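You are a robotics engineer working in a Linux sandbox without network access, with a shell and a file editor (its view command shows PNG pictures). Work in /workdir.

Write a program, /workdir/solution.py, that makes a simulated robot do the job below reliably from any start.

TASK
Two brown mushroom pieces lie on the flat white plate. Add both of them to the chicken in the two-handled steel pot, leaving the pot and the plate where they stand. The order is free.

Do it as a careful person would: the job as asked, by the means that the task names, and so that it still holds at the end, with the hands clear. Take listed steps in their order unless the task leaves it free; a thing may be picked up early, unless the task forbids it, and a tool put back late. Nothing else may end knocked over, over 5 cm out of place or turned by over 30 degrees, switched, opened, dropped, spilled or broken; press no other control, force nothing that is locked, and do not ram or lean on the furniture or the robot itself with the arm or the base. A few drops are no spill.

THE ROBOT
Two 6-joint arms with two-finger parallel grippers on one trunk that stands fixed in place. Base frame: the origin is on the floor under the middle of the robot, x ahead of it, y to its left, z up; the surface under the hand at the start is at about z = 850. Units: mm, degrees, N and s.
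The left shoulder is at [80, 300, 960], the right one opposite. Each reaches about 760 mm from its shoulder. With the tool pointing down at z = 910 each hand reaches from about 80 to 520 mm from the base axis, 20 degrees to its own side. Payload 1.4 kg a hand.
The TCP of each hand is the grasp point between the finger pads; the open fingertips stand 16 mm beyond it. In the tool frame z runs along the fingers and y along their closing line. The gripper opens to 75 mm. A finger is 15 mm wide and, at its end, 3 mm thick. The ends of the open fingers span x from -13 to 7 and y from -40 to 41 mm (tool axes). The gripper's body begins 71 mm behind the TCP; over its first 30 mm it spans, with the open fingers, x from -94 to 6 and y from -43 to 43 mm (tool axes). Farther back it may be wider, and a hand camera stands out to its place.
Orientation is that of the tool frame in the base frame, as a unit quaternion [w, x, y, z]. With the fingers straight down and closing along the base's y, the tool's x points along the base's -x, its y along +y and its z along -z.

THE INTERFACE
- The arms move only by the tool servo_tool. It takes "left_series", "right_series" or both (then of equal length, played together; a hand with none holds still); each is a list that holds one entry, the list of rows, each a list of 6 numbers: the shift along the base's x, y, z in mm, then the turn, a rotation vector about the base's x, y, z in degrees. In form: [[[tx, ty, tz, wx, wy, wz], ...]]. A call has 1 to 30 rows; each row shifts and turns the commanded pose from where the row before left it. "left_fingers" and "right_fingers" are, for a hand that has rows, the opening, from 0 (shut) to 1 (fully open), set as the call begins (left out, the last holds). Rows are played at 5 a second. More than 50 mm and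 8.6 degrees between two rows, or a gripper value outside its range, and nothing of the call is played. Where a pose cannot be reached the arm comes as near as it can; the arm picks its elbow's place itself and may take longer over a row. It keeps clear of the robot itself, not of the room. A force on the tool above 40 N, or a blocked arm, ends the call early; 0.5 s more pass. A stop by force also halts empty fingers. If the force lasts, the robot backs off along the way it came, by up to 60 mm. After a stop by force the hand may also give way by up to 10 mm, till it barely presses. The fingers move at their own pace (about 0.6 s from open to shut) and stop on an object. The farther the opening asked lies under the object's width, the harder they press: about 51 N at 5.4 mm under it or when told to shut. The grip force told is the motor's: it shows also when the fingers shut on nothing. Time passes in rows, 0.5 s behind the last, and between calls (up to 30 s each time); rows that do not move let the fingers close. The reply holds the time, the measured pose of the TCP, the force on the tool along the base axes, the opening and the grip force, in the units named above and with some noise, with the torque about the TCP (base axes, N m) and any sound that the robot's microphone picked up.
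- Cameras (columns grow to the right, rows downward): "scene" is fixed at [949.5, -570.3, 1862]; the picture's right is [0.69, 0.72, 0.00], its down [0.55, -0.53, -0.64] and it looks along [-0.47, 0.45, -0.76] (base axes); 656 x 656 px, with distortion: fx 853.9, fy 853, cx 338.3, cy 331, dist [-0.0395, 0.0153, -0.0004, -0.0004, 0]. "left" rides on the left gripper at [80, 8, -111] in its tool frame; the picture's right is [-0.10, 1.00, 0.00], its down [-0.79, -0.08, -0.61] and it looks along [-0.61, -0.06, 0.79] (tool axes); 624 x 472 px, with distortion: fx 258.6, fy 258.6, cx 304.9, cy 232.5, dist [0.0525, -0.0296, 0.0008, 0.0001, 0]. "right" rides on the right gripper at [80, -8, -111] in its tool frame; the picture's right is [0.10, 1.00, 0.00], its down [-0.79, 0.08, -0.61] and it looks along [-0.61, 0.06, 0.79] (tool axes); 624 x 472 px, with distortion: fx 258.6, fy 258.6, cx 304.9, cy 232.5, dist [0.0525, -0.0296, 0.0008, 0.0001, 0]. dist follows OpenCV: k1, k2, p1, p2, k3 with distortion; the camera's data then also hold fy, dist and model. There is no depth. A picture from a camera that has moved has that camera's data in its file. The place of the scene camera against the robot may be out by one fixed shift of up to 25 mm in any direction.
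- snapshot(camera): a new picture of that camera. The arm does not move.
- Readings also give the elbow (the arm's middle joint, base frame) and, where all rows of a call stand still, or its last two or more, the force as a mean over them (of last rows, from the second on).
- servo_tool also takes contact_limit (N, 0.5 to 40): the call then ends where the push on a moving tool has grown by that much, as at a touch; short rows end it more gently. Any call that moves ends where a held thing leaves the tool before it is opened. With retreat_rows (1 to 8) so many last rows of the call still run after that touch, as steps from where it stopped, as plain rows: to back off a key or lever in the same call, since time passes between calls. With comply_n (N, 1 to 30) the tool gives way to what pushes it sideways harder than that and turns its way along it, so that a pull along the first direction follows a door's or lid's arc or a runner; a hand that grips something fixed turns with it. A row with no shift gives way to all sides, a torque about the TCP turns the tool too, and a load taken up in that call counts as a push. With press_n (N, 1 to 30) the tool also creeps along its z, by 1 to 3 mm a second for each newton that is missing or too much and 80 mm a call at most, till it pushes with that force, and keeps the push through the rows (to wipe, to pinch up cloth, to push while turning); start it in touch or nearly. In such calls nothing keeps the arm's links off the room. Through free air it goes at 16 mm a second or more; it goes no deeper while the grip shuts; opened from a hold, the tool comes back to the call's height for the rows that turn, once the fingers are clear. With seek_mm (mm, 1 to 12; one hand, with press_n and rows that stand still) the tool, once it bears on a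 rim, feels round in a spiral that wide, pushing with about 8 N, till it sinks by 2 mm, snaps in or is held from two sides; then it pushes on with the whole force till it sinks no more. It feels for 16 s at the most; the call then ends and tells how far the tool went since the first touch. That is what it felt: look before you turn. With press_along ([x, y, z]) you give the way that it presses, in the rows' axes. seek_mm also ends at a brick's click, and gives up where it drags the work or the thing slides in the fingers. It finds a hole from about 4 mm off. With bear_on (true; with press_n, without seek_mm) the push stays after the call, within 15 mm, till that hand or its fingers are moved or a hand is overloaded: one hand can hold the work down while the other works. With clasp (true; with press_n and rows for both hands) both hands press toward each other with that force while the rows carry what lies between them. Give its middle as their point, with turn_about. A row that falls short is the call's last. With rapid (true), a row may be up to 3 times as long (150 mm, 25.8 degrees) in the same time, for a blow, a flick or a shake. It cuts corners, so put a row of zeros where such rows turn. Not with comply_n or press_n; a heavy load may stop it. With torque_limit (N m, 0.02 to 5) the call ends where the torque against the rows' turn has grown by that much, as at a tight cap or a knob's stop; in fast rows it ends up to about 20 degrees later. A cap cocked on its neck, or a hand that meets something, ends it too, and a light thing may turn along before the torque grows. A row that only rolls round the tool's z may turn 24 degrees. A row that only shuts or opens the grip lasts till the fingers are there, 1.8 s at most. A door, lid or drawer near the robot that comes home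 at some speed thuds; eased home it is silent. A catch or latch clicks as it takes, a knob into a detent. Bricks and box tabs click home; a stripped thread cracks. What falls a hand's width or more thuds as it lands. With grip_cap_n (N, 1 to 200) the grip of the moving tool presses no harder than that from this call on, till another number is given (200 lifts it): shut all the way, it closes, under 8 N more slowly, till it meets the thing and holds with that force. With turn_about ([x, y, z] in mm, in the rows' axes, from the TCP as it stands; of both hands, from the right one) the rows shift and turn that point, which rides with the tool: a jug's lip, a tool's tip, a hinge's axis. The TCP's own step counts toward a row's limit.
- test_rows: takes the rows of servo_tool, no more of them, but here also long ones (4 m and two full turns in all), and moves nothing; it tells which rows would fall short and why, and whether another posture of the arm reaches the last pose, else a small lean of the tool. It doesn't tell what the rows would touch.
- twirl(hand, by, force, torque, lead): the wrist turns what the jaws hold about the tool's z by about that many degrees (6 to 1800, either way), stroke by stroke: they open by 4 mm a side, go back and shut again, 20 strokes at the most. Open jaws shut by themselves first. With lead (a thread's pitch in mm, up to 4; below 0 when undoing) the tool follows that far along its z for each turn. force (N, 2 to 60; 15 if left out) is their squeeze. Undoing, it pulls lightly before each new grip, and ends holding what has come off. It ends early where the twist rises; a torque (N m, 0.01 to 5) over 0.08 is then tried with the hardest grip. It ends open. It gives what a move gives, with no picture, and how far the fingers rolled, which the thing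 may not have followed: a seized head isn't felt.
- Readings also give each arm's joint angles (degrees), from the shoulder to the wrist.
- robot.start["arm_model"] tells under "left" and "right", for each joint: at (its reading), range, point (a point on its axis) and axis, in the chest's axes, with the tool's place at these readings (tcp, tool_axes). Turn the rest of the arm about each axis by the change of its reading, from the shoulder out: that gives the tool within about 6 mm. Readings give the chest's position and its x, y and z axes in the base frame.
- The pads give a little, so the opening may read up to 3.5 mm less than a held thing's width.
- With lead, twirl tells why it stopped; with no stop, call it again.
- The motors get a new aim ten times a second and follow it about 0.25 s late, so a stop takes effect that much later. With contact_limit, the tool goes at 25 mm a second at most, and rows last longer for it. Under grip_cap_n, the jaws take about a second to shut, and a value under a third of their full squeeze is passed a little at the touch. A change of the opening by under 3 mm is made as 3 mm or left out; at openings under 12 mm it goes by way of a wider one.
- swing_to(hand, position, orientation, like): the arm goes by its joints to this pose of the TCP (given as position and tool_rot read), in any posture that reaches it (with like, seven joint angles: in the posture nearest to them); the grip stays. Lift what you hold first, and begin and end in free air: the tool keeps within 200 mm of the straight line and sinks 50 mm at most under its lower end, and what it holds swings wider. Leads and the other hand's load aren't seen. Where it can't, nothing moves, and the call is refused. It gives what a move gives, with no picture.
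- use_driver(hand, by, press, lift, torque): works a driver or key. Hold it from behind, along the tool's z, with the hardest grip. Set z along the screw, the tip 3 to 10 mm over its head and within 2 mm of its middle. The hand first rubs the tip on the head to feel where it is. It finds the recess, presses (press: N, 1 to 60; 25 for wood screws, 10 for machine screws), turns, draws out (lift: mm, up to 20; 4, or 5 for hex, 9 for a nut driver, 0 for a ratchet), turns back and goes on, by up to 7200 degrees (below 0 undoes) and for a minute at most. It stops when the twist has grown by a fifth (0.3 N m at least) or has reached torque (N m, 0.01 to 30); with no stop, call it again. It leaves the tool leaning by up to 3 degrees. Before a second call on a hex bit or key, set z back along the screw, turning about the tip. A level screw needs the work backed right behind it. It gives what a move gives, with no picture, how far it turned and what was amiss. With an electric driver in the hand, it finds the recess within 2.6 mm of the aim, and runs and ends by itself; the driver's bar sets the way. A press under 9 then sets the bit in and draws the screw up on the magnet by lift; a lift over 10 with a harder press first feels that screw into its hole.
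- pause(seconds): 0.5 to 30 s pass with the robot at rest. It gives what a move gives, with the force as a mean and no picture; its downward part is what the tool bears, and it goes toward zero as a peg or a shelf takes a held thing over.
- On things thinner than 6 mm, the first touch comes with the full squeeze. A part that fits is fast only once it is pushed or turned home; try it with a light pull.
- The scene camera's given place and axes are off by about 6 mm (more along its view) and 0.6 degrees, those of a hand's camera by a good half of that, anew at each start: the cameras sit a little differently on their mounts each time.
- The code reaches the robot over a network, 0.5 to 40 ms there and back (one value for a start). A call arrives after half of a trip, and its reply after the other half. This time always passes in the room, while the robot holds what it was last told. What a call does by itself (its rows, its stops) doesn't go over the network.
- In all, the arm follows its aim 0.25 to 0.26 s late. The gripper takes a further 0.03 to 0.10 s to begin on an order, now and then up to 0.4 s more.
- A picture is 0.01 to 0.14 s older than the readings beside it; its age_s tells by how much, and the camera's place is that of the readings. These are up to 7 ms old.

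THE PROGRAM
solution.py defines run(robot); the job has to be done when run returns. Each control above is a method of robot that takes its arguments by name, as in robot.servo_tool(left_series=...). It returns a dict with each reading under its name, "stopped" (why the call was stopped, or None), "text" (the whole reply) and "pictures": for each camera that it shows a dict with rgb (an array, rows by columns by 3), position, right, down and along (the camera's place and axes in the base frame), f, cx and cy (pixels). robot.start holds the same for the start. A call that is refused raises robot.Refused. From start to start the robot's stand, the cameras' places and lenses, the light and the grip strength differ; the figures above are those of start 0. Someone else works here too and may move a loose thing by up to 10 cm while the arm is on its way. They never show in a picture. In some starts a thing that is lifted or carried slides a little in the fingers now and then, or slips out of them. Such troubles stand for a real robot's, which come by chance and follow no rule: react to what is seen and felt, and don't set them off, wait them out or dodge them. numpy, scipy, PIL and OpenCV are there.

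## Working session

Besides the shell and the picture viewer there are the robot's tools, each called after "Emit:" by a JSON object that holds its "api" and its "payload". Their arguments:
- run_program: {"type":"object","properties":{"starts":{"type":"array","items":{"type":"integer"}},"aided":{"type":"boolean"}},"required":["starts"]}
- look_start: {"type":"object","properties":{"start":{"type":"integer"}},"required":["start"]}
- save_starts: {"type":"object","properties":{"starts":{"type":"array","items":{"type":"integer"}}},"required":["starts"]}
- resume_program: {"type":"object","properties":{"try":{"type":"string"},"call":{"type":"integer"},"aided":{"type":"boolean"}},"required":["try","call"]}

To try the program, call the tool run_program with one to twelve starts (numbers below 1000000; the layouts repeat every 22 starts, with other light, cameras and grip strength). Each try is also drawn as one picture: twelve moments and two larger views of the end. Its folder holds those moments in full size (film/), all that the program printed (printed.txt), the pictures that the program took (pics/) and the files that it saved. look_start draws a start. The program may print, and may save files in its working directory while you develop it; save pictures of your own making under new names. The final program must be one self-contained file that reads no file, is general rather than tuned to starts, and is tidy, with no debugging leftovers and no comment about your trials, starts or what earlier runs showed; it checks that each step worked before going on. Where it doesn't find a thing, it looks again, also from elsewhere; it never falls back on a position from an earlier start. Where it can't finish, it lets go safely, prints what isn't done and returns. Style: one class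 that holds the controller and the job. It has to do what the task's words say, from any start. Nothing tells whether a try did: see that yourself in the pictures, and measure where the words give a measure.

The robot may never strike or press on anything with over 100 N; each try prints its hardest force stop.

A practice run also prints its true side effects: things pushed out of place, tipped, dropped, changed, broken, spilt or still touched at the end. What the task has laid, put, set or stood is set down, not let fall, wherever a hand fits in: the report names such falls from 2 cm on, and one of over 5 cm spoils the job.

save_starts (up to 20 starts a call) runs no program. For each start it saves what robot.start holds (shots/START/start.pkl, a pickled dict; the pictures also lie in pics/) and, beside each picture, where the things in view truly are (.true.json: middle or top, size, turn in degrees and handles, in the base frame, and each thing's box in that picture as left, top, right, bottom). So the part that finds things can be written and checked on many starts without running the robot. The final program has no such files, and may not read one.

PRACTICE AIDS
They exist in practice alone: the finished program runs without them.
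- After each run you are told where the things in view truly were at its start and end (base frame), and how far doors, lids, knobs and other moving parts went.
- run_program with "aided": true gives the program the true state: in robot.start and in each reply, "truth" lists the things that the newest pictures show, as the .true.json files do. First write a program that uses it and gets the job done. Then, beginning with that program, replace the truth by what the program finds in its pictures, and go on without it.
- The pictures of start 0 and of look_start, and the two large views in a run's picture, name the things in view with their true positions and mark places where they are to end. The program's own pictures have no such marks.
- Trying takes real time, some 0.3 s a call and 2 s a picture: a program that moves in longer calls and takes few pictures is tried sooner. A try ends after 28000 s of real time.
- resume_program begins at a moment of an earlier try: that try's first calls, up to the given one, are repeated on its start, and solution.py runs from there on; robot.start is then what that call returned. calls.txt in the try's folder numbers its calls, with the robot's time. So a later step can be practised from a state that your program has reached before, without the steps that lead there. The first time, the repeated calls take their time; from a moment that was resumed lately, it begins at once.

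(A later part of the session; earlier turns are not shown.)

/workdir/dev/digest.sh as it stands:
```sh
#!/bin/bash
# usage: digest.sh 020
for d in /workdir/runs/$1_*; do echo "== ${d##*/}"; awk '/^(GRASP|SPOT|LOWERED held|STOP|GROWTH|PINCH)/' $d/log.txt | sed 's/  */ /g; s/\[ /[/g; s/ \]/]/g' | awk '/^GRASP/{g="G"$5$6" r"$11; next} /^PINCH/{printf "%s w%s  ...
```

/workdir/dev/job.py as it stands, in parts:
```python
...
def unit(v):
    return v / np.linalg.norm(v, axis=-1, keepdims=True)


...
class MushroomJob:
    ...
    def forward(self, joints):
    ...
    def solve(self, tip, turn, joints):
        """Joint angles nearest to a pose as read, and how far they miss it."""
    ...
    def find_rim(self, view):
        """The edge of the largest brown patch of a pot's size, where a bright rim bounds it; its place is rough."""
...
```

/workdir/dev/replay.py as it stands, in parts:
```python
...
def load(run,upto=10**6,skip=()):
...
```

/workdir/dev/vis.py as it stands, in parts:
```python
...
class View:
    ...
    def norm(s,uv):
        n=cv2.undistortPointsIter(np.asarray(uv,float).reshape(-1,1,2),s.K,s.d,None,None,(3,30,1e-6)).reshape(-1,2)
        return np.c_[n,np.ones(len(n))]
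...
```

```bash
cd /workdir; dev/digest.sh 020; for d in runs/020_*; do echo $d; cat $d/printed.txt | cut -c1-160; done
```

```text
== 020_start10
G[85.34. r0.2 w12.7 f3.5 off[-0.1,5.,9.7] | S[-10.5,-32.4,-28.5] oh12.7 | L[1.6,0.,0.5] Fz1.1] f1.7 | gr18.8
G[80.26. r0.7 w36.9 f2.1 off[-4.,-0.2,6.3] | STOP RuntimeError('the piece has slipped out of the fingers') | None
G[50.30. r0.8 w31.9 f1.5 off[2.4,6.2,7.4] | S[-33.4,40.,-34.3] oh10.4 | L[2.3,1.,-0.3] Fz2.8] f1.7 | gr18.8
== 020_start12
G[85.34. r0.3 w15.1 f1.6 off[0.3,5.8,4.] | S[-29.8,42.2,-34.8] oh7.0 | L[0.6,0.1,-3.8] Fz1.] f1.0 | gr13.5
G[80.26. r1.1 w25.7 f3.3 off[-2.7,4.,1.9] | S[-10.4,-30.6,-35.8] oh4.9 | L[0.2,0.6,-1.6] Fz1.7] f2.7 | gr15.8
== 020_start13
G[80.34. r0.2 w13.9 f2.5 off[-0.6,0.7,0.2] | S[-32.,36.6,-40.1] oh3.2 | L[0.1,-2.2,0.6] Fz0.1] f2.7 | gr12.0
G[80.22. r1.1 w24.8 f3.7 off[-1.3,2.2,0.6] | S[-10.5,-30.4,-36.5] oh3.6 | L[-0.3,-0.2,-1.7] Fz-3.4] f3.6 | gr18.8
== 020_start15
G[80.30. r0.1 w14.0 f4.9 off[-1.5,3.6,3.] | STOP RuntimeError('the arm was stopped: stopped in row 1 (right hand): the held thing left the tool; the commanded pose is now the measured one') | stopped in row 1 (right hand): the held thing left the tool; the commanded pose is now the measured one
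S[-33.6,38.1,-36.8] oh6.0 | L[0.3,-1.8,-2.] Fz0.5] f5.9 | gr12.0
G[85.18. r1.0 w25.0 f2.2 off[0.6,2.8,1.4] | S[-8.5,-28.4,-37.] oh4.4 | L[0.8,-4.3,-7.9] Fz2.9] f1.7 | gr18.8
== 020_start16
G[80.38. r0.1 w14.1 f5.5 off[1.,4.7,2.5] | S[-33.8,38.2,-37.5] oh5.5 | L[2.4,0.7,-2.9] Fz2.6] f5.3 | gr14.2
G[75.30. r1.1 w24.4 f3.3 off[1.,3.5,1.1] | S[-10.4,-32.6,-36.3] oh4.1 | L[4.6,0.2,-3.8] Fz3.] f2.8 | gr21.0
== 020_start17
G[80.42. r0.2 w15.1 f2.3 off[4.6,3.7,2.7] | S[-29.9,42.4,-39.1] oh5.7 | L[0.7,-2.,-0.2] Fz0.2] f2.0 | gr12.0
G[5.30. r1.3 w27.6 f4.2 off[2.5,2.4,1.5] | S[-10.4,-30.6,-36.3] oh4.5 | L[2.7,1.6,-2.9] Fz1.8] f4.0 | gr18.0
== 020_start18
G[75.38. r0.1 w14.2 f5.4 off[2.1,-0.8,2.] | S[-30.3,35.1,-38.2] oh5.0 | L[0.3,-1.6,-3.4] Fz2.1] f5.3 | gr12.0
G[75.30. r1.7 w23.8 f4.3 off[0.3,4.3,0.6] | S[-10.4,-32.6,-35.2] oh3.6 | L[1.1,0.1,-4.4] Fz2.7] f4.7 | gr20.2
== 020_start19
G[80.38. r0.2 w14.0 f4.3 off[0.5,7.8,6.4] | S[-10.4,-32.6,-30.3] oh9.4 | L[0.,0.,-0.8] Fz0.8] f4.3 | gr12.8
G[80.26. r1.3 w24.8 f2.5 off[-0.3,5.1,2.7] | S[-31.8,40.2,-38.1] oh5.7 | L[0.5,0.1,-3.5] Fz2.1] f2.5 | gr14.2
== 020_start8
G[80.42. r0.2 w14.6 f2.4 off[0.,2.5,-2.3] | S[-31.9,40.4,-44.3] oh0.7 | L[4.5,2.,-0.] Fz3.6] f1.8 | gr6.8
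G[5.30. r0.7 w31.3 f1.8 off[-0.3,2.4,-4.3] | S[-33.4,32.,-40.1] oh0.0 | L[1.8,0.7,-4.3] Fz2.2] f1.9 | gr15.8
== 020_start9
G[85.30. r0.2 w15.4 f1.8 off[-2.6,1.1,6.1] | S[-32.3,34.9,-32.2] oh9.1 | L[1.3,-1.4,1.2] Fz1.6] f1.4 | gr12.0
G[80.26. r1.5 w35.3 f1.4 off[-3.4,3.9,2.9] | STOP RuntimeError('the piece has slipped out of the fingers') | None
G[5.30. r0.7 w30.4 f1.8 off[0.2,3.2,0.3] | S[-8.4,-30.6,-38.3] oh3.3 | L[1.7,0.2,-0.8] Fz0.5] f1.9 | gr24.0
runs/020_start10
Setback: the pictures of the pot's rim disagree
Setback: the pictures of the pot's rim disagree
Setback: the pictures of the pot's rim disagree
Setback: the piece is no longer where it was
Setback: the piece is no longer where it was
Setback: the piece is no longer where it was
Setback: the piece is no longer where it was
Setback: the piece has slipped out of the fingers
Setback: the hand does not get to its place
Both mushroom pieces are in the pot.
runs/020_start12
Setback: the piece is no longer where it was
Both mushroom pieces are in the pot.
runs/020_start13
Both mushroom pieces are in the pot.
runs/020_start15
Setback: the piece is no longer where it was
Setback: the arm was stopped: stopped in row 1 (right hand): the held thing left the tool; the commanded pose is now the measured one
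Both mushroom pieces are in the pot.
runs/020_start16
Setback: the piece is no longer where it was
Both mushroom pieces are in the pot.
runs/020_start17
Setback: the piece is no longer where it was
Both mushroom pieces are in the pot.
runs/020_start18
Both mushroom pieces are in the pot.
runs/020_start19
Setback: the piece is no longer where it was
Both mushroom pieces are in the pot.
runs/020_start8
Setback: the piece is no longer where it was
Both mushroom pieces are in the pot.
runs/020_start9
Setback: the piece is no longer where it was
Setback: the piece is no longer where it was
Setback: the piece has slipped out of the fingers
Both mushroom pieces are in the pot.
```

```bash
cd /workdir; cat > /tmp/a.py <<'E'
import sys; sys.path.insert(0,'/workdir/dev')
import replay as P, numpy as np, job as J
np.set_printoptions(precision=1,suppress=True,linewidth=200)
for n in (8,9,10,12,13,15,16,17,18,19):
    j=P.load(f'/workdir/runs/020_start{n}',upto=0)
    print(n,j.mount,j.nominal_mount, j.mount-j.nominal_mount)
j=P.load('/workdir/runs/020_start10',upto=60)
for i,k,a,b in j.pairs:
    A,B=j.views[i],j.views[k]
    ra,rb=a@A.axes.T,b@B.axes.T
    base=J.unit(B.place-A.place)
    sc=np.sqrt((np.cross(base,ra)**2+np.cross(base,rb)**2).sum(1)+1e-3)
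    gap=np.cross(ra,rb)@base/sc
    if k<10: print(i,k,len(a),(np.abs(gap)<0.003).sum(),round(np.linalg.norm(B.place-A.place)))
for v in j.views: print(v.k,v.error[:3],np.degrees(v.error[3:]))
E
python3 /tmp/a.py; ls runs/020_start10; cat shots/10/pics/*right.true.json | head -40
```

```text
8 [  73.3  -10.1 -125.1] [  73.9   -7.4 -125.5] [-0.7 -2.6  0.4]
9 [  72.2   -9.1 -127.2] [  74.    -7.2 -125.9] [-1.7 -1.9 -1.2]
10 [  76.2   -9.8 -129.5] [  74.    -8.4 -125.6] [ 2.2 -1.4 -3.8]
12 [  70.5   -6.5 -123.4] [  74.1   -7.4 -125.6] [-3.6  0.9  2.2]
13 [  74.2   -7.1 -129. ] [  73.9   -8.2 -125.9] [ 0.3  1.1 -3.1]
15 [  71.5   -9.4 -120.4] [  73.8   -8.1 -125.8] [-2.4 -1.3  5.4]
16 [  78.9   -6.3 -128.7] [  73.4   -8.1 -125.6] [ 5.5  1.9 -3.1]
17 [  69.7   -5.9 -123.4] [  73.7   -7.4 -125.9] [-4.   1.5  2.5]
18 [  79.5   -7.9 -131.1] [  74.4   -7.5 -125.7] [ 5.1 -0.4 -5.4]
19 [  71.5   -6.4 -120.8] [  73.7   -7.6 -125.7] [-2.2  1.1  4.9]
0 1 27 17 76
1 2 93 72 64
0 2 7 2 133
2 3 149 130 49
1 3 40 28 108
0 3 12 4 180
1 4 207 181 35
0 4 153 128 72
2 4 51 36 92
3 4 26 16 132
4 5 92 75 69
0 5 21 12 127
1 5 59 39 100
2 5 34 22 143
3 5 35 25 170
4 6 299 270 37
5 6 149 130 41
0 6 164 143 86
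1 6 77 67 72
2 6 22 12 126
4 7 156 139 79
6 7 127 112 94
1 7 36 25 81
5 7 11 8 135
2 7 9 0 134
1 8 399 365 16
2 8 152 120 50
4 8 160 126 50
7 8 30 21 90
0 8 23 13 87
3 9 163 135 40
8 9 132 109 60
1 9 90 71 74
4 9 41 30 100
7 9 5 4 144
7 [ 4.7 -0.9  3.1] [ 2.3  0.8 -6.4]
10 [-2.4  0.1 -0.6] [ 2.2  1.5 -5.9]
12 [-2.1 -1.2 -1.8] [ 2.2  1.4 -5.9]
14 [-1.  -3.6 -2.1] [ 2.2  1.1 -6. ]
17 [ 2.7 -3.9  2.6] [ 2.1  0.3 -5.9]
19 [-1.4  4.1 -0.4] [ 2.4  1.9 -5.3]
22 [1.5 1.7 0.7] [ 1.9  1.6 -5.9]
26 [3.6 0.4 2.3] [ 2.2  0.8 -6.1]
28 [-3.3 -0.4 -1.6] [ 2.2  1.5 -5.8]
31 [-2.8 -1.6 -2.4] [ 2.4  1.3 -5.9]
33 [-2.3 -3.6 -0.9] [ 2.6  0.8 -5.8]
36 [-2.3  2.  -1. ] [ 2.2  1.5 -5.4]
38 [-1.1  4.2 -0.5] [ 2.6  1.8 -5.1]
41 [0.7 1.6 0.3] [ 2.   1.6 -5.9]
45 [3.7 0.1 2.2] [ 2.2  0.9 -6.1]
47 [-2.4  0.2 -0.7] [ 2.2  1.4 -5.9]
50 [-4.6 -1.6 -3.2] [ 2.4  1.3 -5.7]
52 [-2.6 -2.5 -2.3] [ 2.4  1.1 -5.9]
55 [-2.   0.1 -1.3] [ 2.1  1.4 -5.5]
57 [-1.3  2.2 -0.1] [ 2.5  1.7 -5.4]
60 [-0.7  2.3 -0.3] [ 2.   1.7 -5.8]
calls.txt
film
film.png
heaps.pkl
log.txt
pics
printed.txt
solution.py
{"time_s": 0.0, "things": [{"name": "mushroom piece", "centre": [471.0, 99.0, 863.0], "size": [33.0, 16.0, 13.0], "yaw": -90.0, "tilt": 2, "foot_top_z": [856.0, 870.0]}, {"name": "mushroom piece", "centre": [468.0, 40.0, 862.0], "size": [33.0, 26.0, 14.0], "yaw": -90.0, "tilt": 12, "foot_top_z": [852.0, 872.0]}, {"name": "chicken piece", "centre": [538.0, -217.0, 908.0], "size": [38.0, 31.0, 25.0], "yaw": -98.0, "tilt": 27, "foot_top_z": [886.0, 930.0]}, {"name": "chicken piece", "centre": [551.0, -202.0, 866.0], "size": [49.0, 44.0, 27.0], "yaw": -69.0, "tilt": 6, "foot_top_z": [850.0, 882.0]}, {"name": "chicken piece", "centre": [573.0, -243.0, 904.0], "size": [59.0, 43.0, 36.0], "yaw": -151.0, "tilt": 33, "foot_top_z":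 [870.0, 938.0]}, {"name": "chicken piece", "centre": [561.0, -191.0, 897.0], "size": [61.0, 40.0, 33.0], "yaw": -84.0, "tilt": 5, "foot_top_z": [878.0, 916.0]}, {"name": "chicken piece", "centre": [535.0, -144.0, 892.0], "size": [32.0, 24.0, 22.0], "yaw": -123.0, "tilt": 108, "foot_top_z": [876.0, 908.0]}, {"name": "chicken piece", "centre": [549.0, -154.0, 869.0], "size": [48.0, 43.0, 30.0], "yaw": -114.0, "tilt": 0, "foot_top_z": [854.0, 884.0]}, {"name": "chicken piece", "centre": [597.0, -211.0, 890.0], "size": [47.0, 42.0, 33.0], "yaw": -140.0, "tilt": 28, "foot_top_z": [863.0, 917.0]}, {"name": "ginger slice", "centre": [588.0, -178.0, 889.0], "size": [26.0, 20.0, 9.0], "yaw": -93.0, "tilt": 38, "foot_top_z": [877.0, 901.0]}, {"name": "chicken piece", "centre": [575.0, -154.0, 896.0], "size": [40.0, 32.0, 27.0], "yaw": -60.0, "tilt": 11, "foot_top_z": [878.0, 913.0]}, {"name": "chicken piece", "centre": [592.0, -164.0, 869.0], "size": [44.0, 44.0, 31.0], "yaw": -128.0, "tilt": 4, "foot_top_z": [852.0, 886.0]}, {"name": "ginger slice", "centre": [611.0, -188.0, 903.0], "size": [18.0, 14.0, 7.0], "yaw": -1.0, "tilt": 11, "foot_top_z": [897.0, 908.0]}, {"name": "side plate", "centre": [470.0, 70.0, 860.0], "size": [200.0, 197.0, 20.0], "yaw": -90.0, "tilt": 0, "foot_top_z": [850.0, 870.0], "box": [623, 268, 674, 366]}, {"name": "chicken piece", "centre": [566.0, -126.0, 892.0], "size": [38.0, 28.0, 29.0], "yaw": -133.0, "tilt": 19, "foot_top_z": [871.0, 913.0]}, {"name": "chicken piece", "centre": [634.0, -241.0, 866.0], "size": [50.0, 45.0, 24.0], "yaw": 20.0, "tilt": 0, "foot_top_z": [854.0, 878.0]}]}
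```

View /workdir/runs/020_start10/film.png

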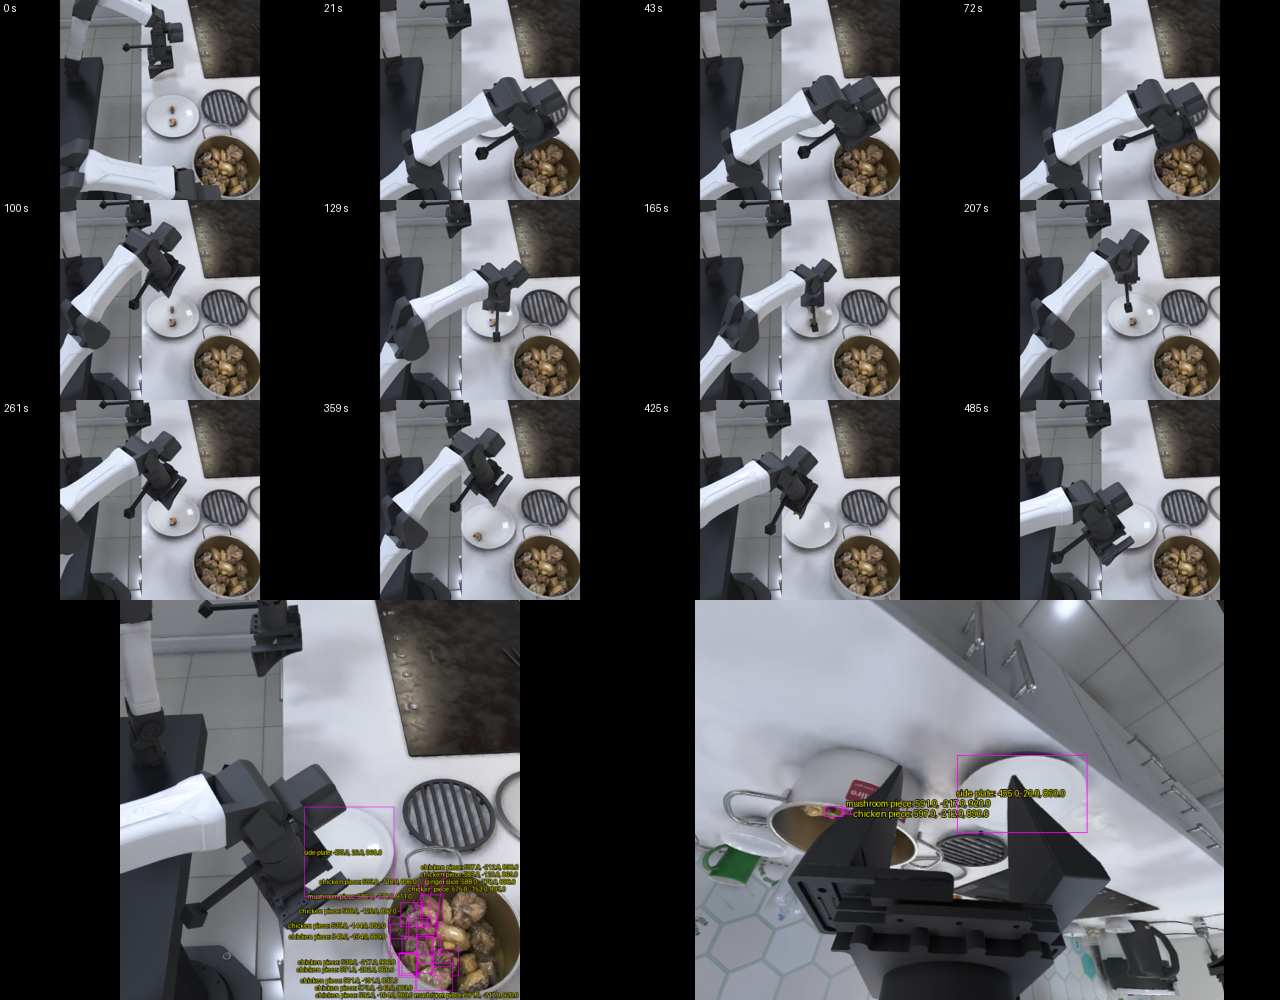

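```bash
cd /workdir; ls runs/020_start10/film; ls runs/020_start10/pics | grep scene; for n in 0 1 2 3 10 15 16; do python3 -c "
import json;d=json.load(open('shots/$n/pics/000_right.json'));print($n,d['f'],d['cx'],d['cy'],d['dist'])"; done; sed -n 150,330p runs/020_start10/log.txt | cut -c1-170 | grep -v fingers
```

```text
00_0s.png
01_21s.png
02_43s.png
03_72s.png
04_100s.png
05_129s.png
06_165s.png
07_207s.png
08_261s.png
09_359s.png
10_425s.png
11_485s.png
000_scene.json
000_scene.png
005_scene.json
005_scene.png
024_scene.json
024_scene.png
043_scene.json
043_scene.png
062_scene.json
062_scene.png
299_scene.json
299_scene.png
395_scene.json
395_scene.png
0 258.6 304.9 232.5 [0.0525, -0.0296, 0.0008, 0.0001, 0]
1 258.6 304.9 232.5 [0.0525, -0.0296, 0.0008, 0.0001, 0]
2 258.6 304.9 232.5 [0.0525, -0.0296, 0.0008, 0.0001, 0]
3 258.6 304.9 232.5 [0.0525, -0.0296, 0.0008, 0.0001, 0]
10 258.6 304.9 232.5 [0.0525, -0.0296, 0.0008, 0.0001, 0]
15 258.6 304.9 232.5 [0.0525, -0.0296, 0.0008, 0.0001, 0]
16 258.6 304.9 232.5 [0.0525, -0.0296, 0.0008, 0.0001, 0]
PINCH breadth 12.1 risk 0.2 w 12.7 f 3.5 off [-0.1  5.   9.7]
  t201.8 move [477.2 133.3 922.1] [85.1 35.8 -0.2] miss [  0.4  -6.4 -26.4] [-1.7  0.4 -0.2] F [-3.4 -4.6 -1.8] w 12.7 2.7
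POT [ 618.7 -175.5  960.3] 98.9 unseen 0.36
SPOT [ 608.2 -207.9  931.8] [-10.5 -32.4 -28.5] [10. 34. -0.] overhang 12.7 w 12.7
  t206.9 move [ 477.6  126.9 1013.3] [84.8 34.1  0. ] miss [-2.3 -0.5 -4.4] [ 6.3 -6.8 -2.4] F [ 0.1 -1.9 -0.6] w 12.7 2.6
  t213.1 move [ 608.2 -207.9  998.3] [10. 34. -0.] miss [-1.2  3.5  7.4] [-0.  -0.8  0.4] F [-3.3  0.7 -0.4] w 12.7 2.6
  look 41 err [ 0.9 -0.9  0. ] [ 4.1  6.3 -2.6] []
  t217.7 move [ 604.5 -208.   956.6] [10. 34. -0.] miss [ 0.1 -3.  -5.1] [ 0.3  0.6 -0.8] F [ 2.4 -0.1  0.3] w 12.7 2.8
  look 42 err [ 0.1 -1.3  0.5] [ 4.2  5.9 -2.8] []
  t220.2 move [ 605.  -207.4  929. ] [10. 34. -0.] miss [ 1.3 -0.4  5.1] [ 0.1 -0.3 -0.2] F [2.9 0.  2.4] w 12.7 2.9
  t223.6 move [ 606.3 -207.7  929. ] [ 9.7 34.3  0.1] miss [0.3 0.4 0.5] [-0.  -0.2  0.1] F [1.9 0.  1.1] w 12.7 1.7
LOWERED held [1.6 0.  0.5] [1.9 0.  1.1] 12.7 1.7
  t228.1 move [ 604.5 -208.  1010.5] [ 9.9 34.  -0.2] miss [ 1.  -0.2  3.2] [ 0.1 -0.5  0. ] F [-8.1 -3.4 -3.2] w 24.5 0.1
  look 43 err [-0.1 -2.5  0.4] [ 4.2  5.9 -2.9] []
  t232.1 move [ 508.1 -199.  1052. ] [ 40.3  27.  -11.1] miss [ 2.2  0.4 -3.8] [ 0.1  0.4 -0.2] F [5.3 1.8 3.2] w 3.1 0.1
  look 44 err [-2.3 -6.4  1.2] [ 3.5  5.4 -3.5] [array([ 550.1, -153.2]), array([474.7,  76.4])]
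  t235.0 move [ 540.7 -207.1 1052. ] [ 66.4  29.  -21.8] miss [-4.1 -0.5  9.4] [ 0.1 -0.8  0.1] F [ 0.3 -0.1  2.3] w 3.1 0.0
  look 45 err [-1.  -5.2 -0.9] [ 3.2  4.6 -3.8] [array([ 534.7, -164.8]), array([476.9,  73.4])]
  t237.8 move [ 550.4 -204.9 1052. ] [ 89.5  29.  -27.9] miss [ 2.   0.1 -7.6] [-0.2  0.9  0.1] F [4.9 1.6 2.8] w 3.1 0.0
  look 46 err [ 2.5 -8.8 -3. ] [ 3.4  4.4 -4.2] [array([479.7,  73.2])]
  t242.7 move [ 515.7 -187.1 1052. ] [12.7 29.   0. ] miss [-0.   1.7 -0.4] [-0.8  0.3  0.4] F [9.7 3.3 5.6] w 3.1 0.1
  look 47 err [-5.4  0.3  2. ] [ 3.1  4.7 -3.9] [array([477.9,  74.2])]
  t246.4 move [ 534.1 -177.8 1052. ] [-31.1  29.   18.2] miss [-2.   0.7  4.2] [-0.2 -0.5 -0.1] F [-2.6  0.2 -1. ] w 3.1 0.1
  look 48 err [-3.7  2.6  1.1] [ 3.6  4.  -4.1] []
  t249.6 move [ 501.5 -169.8 1052. ] [ 1.3 29.   4.8] miss [ 2.  -2.3 -6. ] [ 0.4  1.  -0.5] F [-0.1 -0.8 -0.9] w 3.1 0.1
  look 49 err [-5.9 -0.1  0.8] [ 3.   3.8 -4.6] [array([480.8,  70.6])]
POT [ 624.6 -171.3  947.9] 105.0 unseen 0.36
POT [ 622.4 -172.1  949.3] 103.8 unseen 0.39
GROWTH 18.8
  t258.9 move [ 420.8   17.8 1012.3] [41.4 27.  -0. ] miss [ 0.6 -0.3  8.8] [ 0.9 -1.  -0.3] F [-4.9 -4.3 -3.3] w 75.0 0.0
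  look 50 err [-1.9 -0.5  3.6] [ 2.   4.1 -4.4] [array([479. ,  72.8])]
  locate [482.8  76.  857.8] 573 26 36
GRASP [482.8  76.  857.8] [75. 30. -0.] area 573 risk 0.9 [ 1.1 -6.  -4. ]
  t263.1 move [465.8   2.4 987.3] [75. 30. -0.] miss [-0.7  2.  -0.3] [-0.4 -0.5  0.4] F [-4.5 -2.1 -1.9] w 53.0 0.1
  t264.5 move [465.8   2.4 975. ] [75. 30. -0.] miss [ 0.2 -0.9 -8. ] [-0.7  1.1  0.2] F [5.1 3.3 2.7] w 53.0 0.0
  look 51 err [ 0.2 -1.1  2.6] [ 1.7  5.5 -4.7] [array([477. ,  73.1])]
  locate [480.8  74.2 860.3] 626 24 33
GRASP [480.8  74.2 860.3] [80. 26. -0.] area 626 risk 0.7 [ 2.4 -4.  -4. ]
  t267.5 move [477.5  37.8 923.7] [80. 26. -0.] miss [-0.7 -1.1  8.6] [ 1.2 -0.5 -0. ] F [-3.9 -2.5 -0.4] w 53.0 0.0
  look 52 err [ 4.4 -2.   3. ] [ 1.6  5.5 -4.9] [array([476.5,  73.3])]
  locate [479.2  72.4 862.6] 608 25 34
  t270.4 move [479.1  55.5 885.6] [80. 26. -0.] miss [1.1 0.3 2.8] [ 0.1 -0.5  0. ] F [-6.1 -3.9 -0.8] w 53.0 0.1
  look 53 err [ 5.6 -0.6  3.2] [ 1.2  5.2 -4.9] [array([476.3,  74.2])]
  locate [477.6  68.5 866.5] 583 25 34
  t273.2 move [479.7  64.6 862.5] [80. 26. -0.] miss [ 1.1 -2.2  7.7] [-0.4 -0.1 -0.1] F [4.1 2.2 5.9] w 53.0 0.1
  t274.8 move [480.8  62.4 862.5] [80.  25.7 -0.2] miss [0.1 0.3 7.3] [ 0.2 -0.3 -0.1] F [6.9 3.  8.8] w 53.0 0.2
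LOWERED open [ 1.2 -2.   7.3] [6.9 3.  8.8] 53.0 0.2
  t287.1 move [478.1  63.4 862.5] [79.4 26.   0.3] miss [0.2 0.3 6.5] [-0.1 -0.1 -0. ] F [2.9 0.8 9.9] w 45.3 0.9
PINCH breadth 30.6 risk 0.8 w 36.9 f 2.1 off [-4.  -0.2  6.3]
  t300.2 move [ 479.5   65.9 1001.9] [79.5 25.9  0.6] miss [ -1.5  -1.3 -12.2] [ 3.8 -5.9 -0.9] F [ 1.1  1.4 -1.8] w 33.5 0.1
  t304.1 move [ 446.2   44.5 1011.9] [41.7 27.  -0. ] miss [-0.3  1.5  1. ] [-0.3 -0.2  0.2] F [ 0.   0.1 -0.4] w 75.0 0.0
  look 54 err [ 0.9 -0.   3.6] [ 2.   4.4 -4.3] [array([481.2,  74.2])]
  locate [481.2  74.2 863. ] 724 26 37
GRASP [481.2  74.2 863. ] [-0. 30.  0.] area 724 risk 0.8 [-1.5  0.5 -4. ]
  t309.0 move [409.7  74.7 980.2] [-0. 30.  0.] miss [-0.3 -0.7  9.6] [ 0.  -0.6  0.3] F [-3.4 -7.5 -2.4] w 58.9 0.0
  look 55 err [ 2.9 -0.1  3.8] [ 2.4  3.2 -4.4] [array([484.8,  66.1])]
  locate [476.   67.7 871.3] 574 24 37
GRASP [476.   67.7 871.3] [-0. 30.  0.] area 574 risk 0.6 [-1.5  0.5 -4. ]
  t312.6 move [437.   68.2 932.3] [-0. 30.  0.] miss [0.1 2.1 4.9] [ 0.4 -1.3 -0.5] F [-0.6  0.7  1.5] w 51.1 0.0
  look 56 err [3.5 0.2 3.1] [ 2.3  3.3 -4.4] [array([488.2,  61.8]), array([ 629.2, -217.9])]
  locate [473.5  64.3 874.7] 552 25 38
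  t315.6 move [457.   64.8 896.7] [-0. 30.  0.] miss [-0.7 -0.7 -2.4] [-0.6  0.5 -0.1] F [-0.9  0.4  0.1] w 51.1 0.0
  look 57 err [3.9 0.5 2.6] [ 2.2  3.4 -4.5] [array([489.5,  60.9])]
  locate [485.2  62.  865.2] 682 28 38
  t318.8 move [482.7  62.5 861.2] [-0. 30.  0.] miss [-3.1  2.5 10.9] [ 0.5 -0.   0.7] F [-4.1 -1.8  4.2] w 50.8 0.1
  t320.4 move [479.6  65.  861.2] [ 0.5 30.   0.5] miss [-0.   0.6 10.2] [ 0.1 -0.3  0. ] F [1.8 3.8 9.2] w 50.8 0.0
LOWERED open [-3.2  3.1 10.2] [1.8 3.8 9.2] 50.8 0.0
  t330.3 move [482.7  62.5 861.2] [-0.4 31.3  2.4] miss [0.9 9.1 9.6] [ 1.2 -1.5 -0.1] F [-0.2  5.   9.9] w 36.3 0.1
  t332.0 move [482.7  62.5 861.2] [-1.2 32.9  3.6] miss [0.7 8.2 9.3] [ 1.  -0.9  0.5] F [-3.   3.9 12.1] w 36.0 0.1
  t333.8 move [482.7  62.5 861.2] [-1.4 33.9  4.6] miss [0.8 7.8 9.6] [ 1.1 -0.9  0.4] F [-3.8  5.8 13.8] w 36.0 0.0
  t335.5 move [482.7  62.5 861.2] [-1.8 35.   5.6] miss [0.2 7.2 9.1] [ 1.4 -0.8  0.4] F [-6.2  3.7 15.4] w 36.0 0.1
  t337.1 move [482.7  62.5 861.2] [-2.5 36.1  7. ] miss [0.4 6.6 9.1] [ 1.  -0.7  0.3] F [-9.8  2.  18.5] w 36.0 0.0
  t342.0 move [482.7  62.5 861.2] [-4.1 38.8  8.2] miss [12.3  4.3  9.9] [ 1.1 -2.2 -0.3] F [-5.   1.5 18.2] w 33.2 0.1
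  t343.8 move [482.7  62.5 861.2] [-5.4 41.2  9.2] miss [10.9  4.6 10.1] [ 1.2 -2.6 -0.7] F [-4.9  1.5 18.7] w 33.2 0.0
  t345.5 move [482.7  62.5 861.2] [-7.4 44.  10.3] miss [26.5 -3.6 10.2] [ 1.1 -4.6 -3.4] F [-2.3 -2.  16.2] w 33.2 0.1
  t347.7 move [482.7  62.5 861.2] [-12.5  48.7  11.3] miss [12.8  9.6  9.5] [ 2.3 -2.5 -0.9] F [ 2.2  1.9 17.2] w 33.2 0.0
  t349.6 move [482.7  62.5 861.2] [-16.5  51.5  13.6] miss [6.9 8.9 9.4] [ 2.1 -1.9 -0.1] F [ 1.2  0.9 18.1] w 33.2 0.0
  t352.2 move [ 489.6   71.4 1002. ] [-19.6  53.8  15.7] miss [ -77.3  -65.9 -126.7] [-14.6  21.2   3.3] F [ 2.2  1.1 -2.9] w 33.5 0.8
  t355.6 move [ 408.7    7.2 1002. ] [-0.4 30.7  1. ] miss [-4.8 -6.9  2.9] [-0.9  1.1  0.1] F [-3.7 -4.2 -2.7] w 75.0 0.0
  t358.6 move [ 446.2   44.5 1012. ] [41.7 27.  -0. ] miss [-1.2  1.3 -0.3] [-0.1 -0.3 -0.2] F [-5.7 -5.2 -3.9] w 75.0 0.1
  look 58 err [-0.1  1.1  2.8] [ 1.8  4.2 -4.4] []
  t361.4 move [ 493.2  -74.2 1012. ] [27.5 27.   0. ] miss [ 1.6  1.5 -7.1] [-0.6  0.8  0.3] F [-2.  -0.6 -1.5] w 75.0 0.0
  look 59 err [-3.9  3.5  0.8] [ 2.4  4.5 -4. ] [array([ 595.6, -110.9])]
  t364.1 move [ 473.6 -149.5 1012.6] [20. 27.  0.] miss [-0.1 -0.1  1.6] [0.2 0.1 0.1] F [2.7 1.1 1. ] w 75.0 0.1
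  look 60 err [-6.2  1.6  2. ] [ 2.6  4.3 -4.3] [array([415.3,   9.8])]
  locate [415.3   9.8 863. ] 643 23 36
GRASP [415.3   9.8 863. ] [50. 30. -0.] area 643 risk 0.8 [-1.  -1.1 -4. ]
  t368.5 move [369.3 -44.9 980.2] [50. 30. -0.] miss [ 0.8 -2.2  1.8] [ 0.3 -0.2 -0.4] F [3.4 3.  1.6] w 56.1 0.0
  look 61 err [1.9 1.3 5.3] [ 1.1  5.  -4. ] [array([424.1,  15. ]), array([683.3, -98.1])]
  locate [424.1  15.  863. ] 732 24 37
GRASP [424.1  15.  863. ] [50. 30. -0.] area 732 risk 0.8 [-0.6 -0.1 -4. ]
  t371.9 move [399.4 -13.8 924. ] [50. 30. -0.] miss [0.4 0.4 9.5] [ 0.5 -0.8  0.4] F [-0.4 -0.8  1.3] w 56.1 0.1
  look 62 err [3.7 2.1 5.1] [ 1.   5.  -3.9] [array([425.6,  16.5])]
  locate [424.3  14.9 863.9] 708 25 39
  t375.0 move [414.1   3.3 885.9] [50. 30. -0.] miss [-0.9  0.2 -1.2] [0.4 0.1 0.1] F [-1.1 -1.3  1.9] w 56.1 0.1
  look 63 err [5.  2.4 4.2] [ 0.8  4.9 -3.9] [array([428.9,  18.9])]
  locate [422.8  11.4 867.9] 674 25 41
  t377.7 move [422.3  11.2 863.9] [50. 30. -0.] miss [-3.9 -3.3  8.1] [-0.3  0.4  0. ] F [-6.  -6.   3.9] w 56.1 0.0
  t379.2 move [418.4   7.9 863.9] [50.  29.5  0.1] miss [0.  0.2 7.7] [0. 0. 0.] F [-3.6 -4.5  9.6] w 56.1 0.0
LOWERED open [-3.9 -3.1  7.7] [-3.6 -4.5  9.6] 56.1 0.0
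  t405.1 move [422.3  11.2 863.9] [50.  31.4  0.8] miss [-0.6  5.2  7.5] [ 0.6 -0.1 -0.2] F [-2.5  0.  12.3] w 38.4 0.3
  t412.1 move [422.3  11.2 863.9] [49.8 32.5  0.8] miss [1.7 5.6 7.1] [ 1.1 -0.5  0.1] F [-2.4 -0.5 15.1] w 37.2 0.3
PINCH breadth 33.6 risk 0.9 w 31.9 f 1.5 off [2.4 6.2 7.4]
  t421.1 move [424.7  17.5 921.3] [50.  33.9  1. ] miss [ -6.6 -16.9 -42.2] [-4.4  2.8 -0.5] F [ 0.3  0.3 -2.7] w 28.8 1.9
POT [ 621.2 -173.2  950.5] 102.8 unseen 0.39
SPOT [ 587.8 -133.3  916.3] [-33.4  40.  -34.3] [55. 34.  0.] overhang 10.4 w 28.8
  t427.5 move [ 418.1    0.6 1003.5] [49.9 28.7  0.4] miss [2.1 0.1 4.3] [ 0.3 -0.7  0. ] F [-1.6 -0.9 -2.2] w 28.8 1.7
  t432.3 move [ 587.8 -133.3  988.5] [55. 34.  0.] miss [-0.2 -0.7  7. ] [-0.1 -0.7 -0.4] F [-7.3 -0.9 -3.4] w 28.8 1.9
  look 64 err [-5.5  2.2 -4.7] [ 2.6  6.2 -3.7] []
  t436.9 move [ 585.6 -133.5  946.1] [55. 34.  0.] miss [ 0.8  1.7 -4.7] [0.4 1.  0.1] F [3.3 1.1 1.5] w 28.8 1.6
  look 65 err [-2.   0.4 -3.7] [ 2.6  6.1 -3.9] []
  t441.9 move [ 584.5 -133.2  918.5] [55. 34.  0.] miss [ 2.3  1.  -0.3] [ 0.2 -0.2  0.2] F [5.4 1.2 2.8] w 28.8 1.7
LOWERED held [ 2.3  1.  -0.3] [5.4 1.2 2.8] 28.8 1.7
  t447.1 move [ 586.5 -132.2 1005.8] [55.2 34.3 -0. ] miss [-0.5 -4.   2.1] [-0.3 -1.8 -0.2] F [-0.8 -1.   0. ] w 40.9 0.1
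  look 66 err [-8.1  2.6 -6.4] [ 2.8  6.6 -3.7] []
  t451.1 move [ 510.6 -197.5 1047.8] [ 40.4  27.  -11.1] miss [ 1.5  0.3 -2.1] [0.  0.5 0.5] F [4.4 0.7 2.7] w 3.7 0.2
  look 67 err [-5.2 -4.8 -0.3] [ 3.4  4.3 -4.2] [array([ 547.6, -154.3])]
  t454.3 move [ 543.1 -205.5 1047.8] [ 66.5  29.  -21.8] miss [-4.2 -2.4 10.4] [ 0.6 -1.1 -0.9] F [-4.  -1.2 -1.5] w 3.7 0.1
  look 68 err [-3.8 -5.7 -1.3] [ 3.2  3.8 -4.4] [array([ 533.5, -165.4])]
  t457.5 move [ 552.9 -203.3 1047.8] [ 89.6  29.  -27.9] miss [ 3.6  0.7 -6.1] [-0.2  0.7  0.2] F [3.9 1.5 1.2] w 3.7 0.1
  look 69 err [-0.9 -7.8 -3. ] [ 3.3  3.7 -4.6] []
```

```bash
cd /workdir; cat > /tmp/b.py <<'E'
import glob,json,re,numpy as np
np.set_printoptions(precision=1,suppress=True,linewidth=200)
num=lambda s:[np.array(x.replace(',',' ').split(),float) for x in re.findall(r'\[([-\d. ,e]+)\]',s)]
for d in sorted(glob.glob('runs/018_*')+glob.glob('runs/020_*')):
    n=int(d.split('start')[-1])
    T=json.load(open(f'shots/{n}/pics/000_scene.true.json'))['things']
    ms=[np.array(t['centre']) for t in T if t['name'].startswith('mush')]
    pl=[np.array(t['centre']) for t in T if t['name']=='side plate'][0]
    pot=pl+[140,-250,0]; pot[2]=952
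    print('==',n,'plate',pl[:2])
    for l in open(d+'/log.txt'):
        if l.startswith('  look'): e=num(l)[:2]
        if l.startswith('  locate'): c=num(l)[0]
        if l.startswith('GRASP'): ang=num(l)[1]
        if l.startswith('POT'): p=num(l)[0]; rad=l.split(']')[1].split()[0]
        if l.startswith('SPOT'): print('     pot est-true',p-pot,rad)
        if l.startswith('PINCH'):
            m=min(ms,key=lambda m:np.linalg.norm(m-c+[5,15,0]))
            print('  ang',ang[:2],'est-true',c-m,' true err of tip',e[0]-(c-m),'rot',e[1])
E
python3 /tmp/b.py
```

```text
== 1 plate [470.  70.]
  ang [68. 30.] est-true [-0.2  0.6 -0.2]  true err of tip [-1.4  1.3  0.2] rot [ 1.9 -0.  -2.8]
     pot est-true [ 2.3  1.1 -7. ] 96.2
  ang [79. 30.] est-true [ 1.  -2.8  1.9]  true err of tip [-1.6  4.5 -2.7] rot [ 0.8 -0.4 -3.3]
     pot est-true [-0.3 -1.5 -2.5] 95.0
== 2 plate [470. 120.]
  ang [80.4 38. ] est-true [ 4.9 30.8 -5.2]  true err of tip [ -6.6 -30.2   5.2] rot [ 2.8 -0.9 -1.2]
  ang [76.1 30. ] est-true [-28.3  30.    5.2]  true err of tip [ 25.6 -28.7  -5.6] rot [ 3.5 -1.1 -1.1]
     pot est-true [ 1.9  0.1 -7.3] 96.7
     pot est-true [-4.7 -4.3  0.1] 94.8
  ang [61.6 42. ] est-true [0.5 0.1 2.8]  true err of tip [ 0.8  0.4 -1.1] rot [ 4.1 -2.6 -1.7]
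     pot est-true [-4.4 -3.8  1. ] 95.1
== 3 plate [420. 120.]
  ang [68.4 30. ] est-true [-1.3 -2.  -1.1]  true err of tip [1.2 1.4 1.3] rot [ 0.2 -1.   0.5]
     pot est-true [ 0.1 -0.7 -4.6] 96.2
  ang [86.1 30. ] est-true [-0.6 -2.6 -1.8]  true err of tip [1.3 1.6 1.3] rot [ 0.  -1.5  0.2]
     pot est-true [-0.9 -1.3 -3.4] 95.7
== 5 plate [470. 120.]
  ang [64.4 30. ] est-true [-6.2 -3.5 -1.6]  true err of tip [7.6 5.6 2.7] rot [-0.4 -3.   5.5]
     pot est-true [-4.9 -3.5 -8.2] 95.5
  ang [82.7 38. ] est-true [-6.8 -4.   0.3]  true err of tip [8.5 6.4 1.5] rot [ 0.5 -4.5  6. ]
     pot est-true [-5.5 -3.4 -4.9] 95.3
== 6 plate [420. 120.]
  ang [68.7 30. ] est-true [-0.8 -1.2  0.7]  true err of tip [-1.4  3.1 -1.8] rot [ 4.4  0.1 -3. ]
  ang [55.1 30. ] est-true [-1.2  5.2 -2.4]  true err of tip [-1.3 -2.4  0.9] rot [ 4.1 -0.3 -2.9]
  ang [48.2 30. ] est-true [-1.2  7.2 -1.5]  true err of tip [-1.3 -4.   0. ] rot [ 3.9 -0.4 -2.7]
     pot est-true [ 0.7  0.  -6.6] 95.8
  ang [86.1 34. ] est-true [ 0.9 -2.2  2.5]  true err of tip [-1.5  5.  -3.3] rot [ 3.3 -0.2 -3.1]
     pot est-true [-1.2 -1.  -2.4] 95.7
== 10 plate [470.  70.]
  ang [85. 34.] est-true [ 6.5 31.8  3.5]  true err of tip [  0.9 -34.4  -1. ] rot [-0.1  5.7 -3.2]
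     pot est-true [8.7 4.5 8.3] 98.9
  ang [80. 26.] est-true [ 9.6 28.5  4.5]  true err of tip [ -4.  -29.1  -1.3] rot [ 1.2  5.2 -4.9]
  ang [50. 30.] est-true [-45.2 -28.6   5.9]  true err of tip [50.2 31.  -1.7] rot [ 0.8  4.9 -3.9]
     pot est-true [11.2  6.8 -1.5] 102.8
== 12 plate [420. 120.]
  ang [85. 34.] est-true [ 0.2 24.9  7.3]  true err of tip [  0.4 -26.4  -7.8] rot [-0.6  4.6 -4. ]
     pot est-true [ 4.3 10.7  8.8] 97.6
  ang [80. 26.] est-true [ 2.2 21.1  7.4]  true err of tip [ -0.5 -23.2  -8.7] rot [-0.6  5.5 -4.4]
     pot est-true [2.  8.7 8.3] 97.5
== 13 plate [470.  70.]
  ang [80. 34.] est-true [ 0.   0.8 -1.8]  true err of tip [-0.3 -0.3  1.9] rot [ 1.4  0.7 -0.7]
     pot est-true [-0.3 -0.5 -2.8] 95.6
  ang [80. 22.] est-true [ 1.9 -1.2 -0.8]  true err of tip [-1.4  1.2  0.8] rot [ 1.1  0.5 -1.4]
     pot est-true [ 0.2 -0.9 -4.1] 95.9Traceback (most recent call last):
  File "/tmp/b.py", line 8, in <module>
    pl=[np.array(t['centre']) for t in T if t['name']=='side plate'][0]
       ~~~~~~~~~~~~~~~~~~~~~~~~~~~~~~~~~~~~~~~~~~~~~~~~~~~~~~~~~~~~~^^^
IndexError: list index out of range
```

```bash
cd /workdir; sed -i "s/pl=\[np.array(t\['centre'\]) for t in T if t\['name'\]=='side plate'\]\[0\]/pl=np.array({1:(470,70,860),2:(470,120,860),0:(420,120,860)}[0]); pl=np.r_[np.round(np.mean(ms,0)[:2],-1),860] if len(ms)==2 else pl/; s/000_scene.true.json'))\['things'\]/000_scene.true.json'))['things']+json.load(open(f'shots\/{n}\/pics\/000_right.true.json'))['things']; T=list({(t['name'],tuple(t['centre'])):t for t in T}.values())/" /tmp/b.py; python3 /tmp/b.py | tail -52
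```

```text
== 1 plate [470.  70.]
  ang [68. 30.] est-true [-0.2  0.6 -0.2]  true err of tip [-1.4  1.3  0.2] rot [ 1.9 -0.  -2.8]
     pot est-true [ 2.3  1.1 -7. ] 96.2
  ang [79. 30.] est-true [ 1.  -2.8  1.9]  true err of tip [-1.6  4.5 -2.7] rot [ 0.8 -0.4 -3.3]
     pot est-true [-0.3 -1.5 -2.5] 95.0
== 2 plate [470. 120.]
  ang [80.4 38. ] est-true [ 4.9 30.8 -5.2]  true err of tip [ -6.6 -30.2   5.2] rot [ 2.8 -0.9 -1.2]
  ang [76.1 30. ] est-true [-28.3  30.    5.2]  true err of tip [ 25.6 -28.7  -5.6] rot [ 3.5 -1.1 -1.1]
     pot est-true [ 1.9  0.1 -7.3] 96.7
     pot est-true [-4.7 -4.3  0.1] 94.8
  ang [61.6 42. ] est-true [0.5 0.1 2.8]  true err of tip [ 0.8  0.4 -1.1] rot [ 4.1 -2.6 -1.7]
     pot est-true [-4.4 -3.8  1. ] 95.1Traceback (most recent call last):
  File "/tmp/b.py", line 6, in <module>
    T=json.load(open(f'shots/{n}/pics/000_scene.true.json'))['things']+json.load(open(f'shots/{n}/pics/000_right.true.json'))['things']; T=list({(t['name'],tuple(t['centre'])):t for t in T}.values())
                                                                                                                                                                  ~^^^^^^^^^^
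KeyError: 'centre'
```

```bash
cd /workdir; sed -i "s/for t in T}.values/for t in T if 'centre' in t}.values/" /tmp/b.py; python3 /tmp/b.py | tail -56
```

```text
  ang [48.2 30. ] est-true [-1.2  7.2 -1.5]  true err of tip [-1.3 -4.   0. ] rot [ 3.9 -0.4 -2.7]
     pot est-true [ 0.7  0.  -6.6] 95.8
  ang [86.1 34. ] est-true [ 0.9 -2.2  2.5]  true err of tip [-1.5  5.  -3.3] rot [ 3.3 -0.2 -3.1]
     pot est-true [-1.2 -1.  -2.4] 95.7
== 10 plate [470.  70.]
  ang [85. 34.] est-true [ 6.5 31.8  3.5]  true err of tip [  0.9 -34.4  -1. ] rot [-0.1  5.7 -3.2]
     pot est-true [8.7 4.5 8.3] 98.9
  ang [80. 26.] est-true [ 9.6 28.5  4.5]  true err of tip [ -4.  -29.1  -1.3] rot [ 1.2  5.2 -4.9]
  ang [50. 30.] est-true [-45.2 -28.6   5.9]  true err of tip [50.2 31.  -1.7] rot [ 0.8  4.9 -3.9]
     pot est-true [11.2  6.8 -1.5] 102.8
== 12 plate [420. 120.]
  ang [85. 34.] est-true [ 0.2 24.9  7.3]  true err of tip [  0.4 -26.4  -7.8] rot [-0.6  4.6 -4. ]
     pot est-true [ 4.3 10.7  8.8] 97.6
  ang [80. 26.] est-true [ 2.2 21.1  7.4]  true err of tip [ -0.5 -23.2  -8.7] rot [-0.6  5.5 -4.4]
     pot est-true [2.  8.7 8.3] 97.5
== 13 plate [470.  70.]
  ang [80. 34.] est-true [ 0.   0.8 -1.8]  true err of tip [-0.3 -0.3  1.9] rot [ 1.4  0.7 -0.7]
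     pot est-true [-0.3 -0.5 -2.8] 95.6
  ang [80. 22.] est-true [ 1.9 -1.2 -0.8]  true err of tip [-1.4  1.2  0.8] rot [ 1.1  0.5 -1.4]
     pot est-true [ 0.2 -0.9 -4.1] 95.9
== 15 plate [470.  70.]
  ang [80. 30.] est-true [-8.4  5.9  5.1]  true err of tip [11.6 -6.1 -2.8] rot [-3.5 -2.9  5. ]
     pot est-true [-2.4  0.6 -1.3] 96.3
  ang [85. 18.] est-true [-5.7  6.2  4.7]  true err of tip [ 8.8 -8.9 -4.3] rot [-2.5 -2.   6.2]
     pot est-true [-3.2  0.3 -1.2] 95.9
== 16 plate [470. 120.]
  ang [80. 38.] est-true [ 1.1  3.1 -1.8]  true err of tip [-1.7 -3.1  2. ] rot [ 0.7 -0.1 -0.6]
     pot est-true [ 3.1 -0.5 -5.4] 96.6
  ang [75. 30.] est-true [ 2.6 -1.5 -0.5]  true err of tip [-1.7  2.   0.1] rot [ 0.2 -0.2 -1.5]
     pot est-true [ 0.9 -3.  -4.5] 95.9
== 17 plate [470. 120.]
  ang [80. 42.] est-true [ 7.4  8.5 -2. ]  true err of tip [ -9.3 -10.    1. ] rot [ 1.5  3.6 -5. ]
     pot est-true [ 7.   2.8 -0.3] 97.8
  ang [ 5. 30.] est-true [ 7.7 -0.6  2.4]  true err of tip [-6.3  1.6 -1.4] rot [ 3.8  0.  -5.6]
     pot est-true [ 5.4  1.4 -1.1] 97.1
== 18 plate [470. 120.]
  ang [75. 38.] est-true [1.4 4.3 0.5]  true err of tip [-2.1 -5.2 -1.1] rot [-0.   0.4 -4.1]
     pot est-true [0.6 1.3 0. ] 96.0
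  ang [75. 30.] est-true [3.5 2.3 0.5]  true err of tip [-3.3 -2.5 -1.6] rot [-0.6  0.6 -4.7]
     pot est-true [ 1.  -0.2 -1.6] 96.3
== 19 plate [470. 120.]
  ang [80. 38.] est-true [-3.1 12.2  1.7]  true err of tip [  6.  -11.3  -0.4] rot [-0.8 -0.5  3.2]
     pot est-true [ 1.1  4.2 -1.5] 97.7
  ang [80. 26.] est-true [-0.8  7.6  1.2]  true err of tip [ 3.6 -8.4 -0.2] rot [-1.5 -0.2  3.9]
     pot est-true [ 1.   3.2 -0.3] 97.7
== 8 plate [470. 120.]
  ang [80. 42.] est-true [-1.6 -9.6 -4.3]  true err of tip [-0.3 10.7  3. ] rot [ 4.  -1.9 -0.3]
     pot est-true [ 3.7 -1.7 -9.1] 97.1
  ang [ 5. 30.] est-true [ -1.2 -18.1   4.6]  true err of tip [ 2.7 17.4 -3.6] rot [ 4.4 -2.1 -1.8]
     pot est-true [-8.6 -9.5 -0.6] 92.1
== 9 plate [420. 120.]
  ang [85. 30.] est-true [-2.2 24.5  5.1]  true err of tip [  4.2 -25.   -4.4] rot [0.1 3.1 1.5]
     pot est-true [ 1.7 10.1  5. ] 97.9
  ang [80. 26.] est-true [ 0.4 19.5  5.2]  true err of tip [  1.5 -18.9  -4.9] rot [0.2 3.2 1.4]
  ang [ 5. 30.] est-true [ 3.2 16.6 10.7]  true err of tip [ -2.7 -16.6 -11.2] rot [-0.8  2.9  1.6]
     pot est-true [1.3 8.9 5.8] 97.3
```

```bash
cd /workdir; nproc; cat > dev/cache.py <<'E'
import sys,pickle,glob,json,re,numpy as np
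sys.path.insert(0,'/workdir/dev'); import replay as P, job as J
from multiprocessing import Pool
from types import SimpleNamespace as S
def truth(n):
    T=[]
    for c in ('scene','right','left'): T+=json.load(open(f'/workdir/shots/{n}/pics/000_{c}.true.json'))['things']
    ms=sorted({tuple(t['centre']) for t in T if t['name'].startswith('mush') and 'centre' in t},key=lambda c:-c[1])
    ms=np.array(ms,float); pl=np.round(ms.mean(0)[:2],-1)
    return ms,np.r_[pl+[140,-250],952.]
def one(d):
    n=int(d.split('start')[-1]); j=P.load(d)
    log=open(d+'/log.txt').read().split('\n'); k=0; pinches=[]; lows=[]
    for l in log:
        if l.startswith('  look'): k+=1
        if l.startswith('PINCH'): pinches.append(k)
        if l.startswith('LOWERED held'): lows.append(k)
    vs=[]
    for v in j.views:
        q,miss=j.solve(v.read_tip,v.read_turn,j.zero)
        rim=j.find_rim(v)
        vs.append(S(read_tip=v.read_tip,read_turn=v.read_turn,q=q,miss=miss,jac=j.forward(q)[2],error=v.error,rays=v.rays,marks=v.marks.astype(np.float32),k=v.k,
                    pieces=[(s.ray,s.point) for s in v.pieces],rim=None if rim is None else rim.rays))
    ms,pot=truth(n)
    pickle.dump(S(n=n,views=vs,pairs=j.pairs,mount=j.mount,nominal=j.nominal_mount,mount_axes=j.mount_axes,ms=ms,pot=pot,pinches=pinches,lows=lows,
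                  pivots=j.pivots,hinges=j.hinges,zero=j.zero),open(f'/workdir/dev/cache/{d.split("/")[-1]}.pkl','wb'))
    return n,len(vs),pinches,max(v.miss for v in vs)
if __name__=='__main__':
    import os; os.makedirs('/workdir/dev/cache',exist_ok=True)
    with Pool(4) as p:
        for r in p.imap(one,[d for a in sys.argv[1:] for d in sorted(glob.glob(f'/workdir/runs/{a}_*'))]): print(r,flush=True)
E
OMP_NUM_THREADS=1 OPENBLAS_NUM_THREADS=1 timeout 560 python3 dev/cache.py 018 020
```

```text
2
(1, 35, [11, 24], np.float64(0.27113079636007353))
(2, 75, [15, 42, 64], np.float64(0.8350437368551814))
(3, 35, [11, 24], np.float64(6.62549047309562e-08))
(5, 35, [11, 24], np.float64(0.14457705957252673))
(6, 43, [11, 15, 19, 32], np.float64(0.04318621887081919))
(10, 75, [41, 54, 64], np.float64(0.20345585450579157))
(12, 38, [14, 27], np.float64(0.22921858257451602))
(13, 35, [11, 24], np.float64(0.10904374676395165))
(15, 38, [14, 27], np.float64(0.19502801883890006))
(16, 39, [15, 28], np.float64(6.039228076303386e-07))
(17, 37, [13, 26], np.float64(0.3367915261269438))
(18, 35, [11, 24], np.float64(0.48786933390738346))
(19, 37, [13, 26], np.float64(0.16147944112583806))
(8, 37, [13, 26], np.float64(0.5876514242233576))
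(9, 44, [16, 29, 33], np.float64(0.11982104036743617))
```

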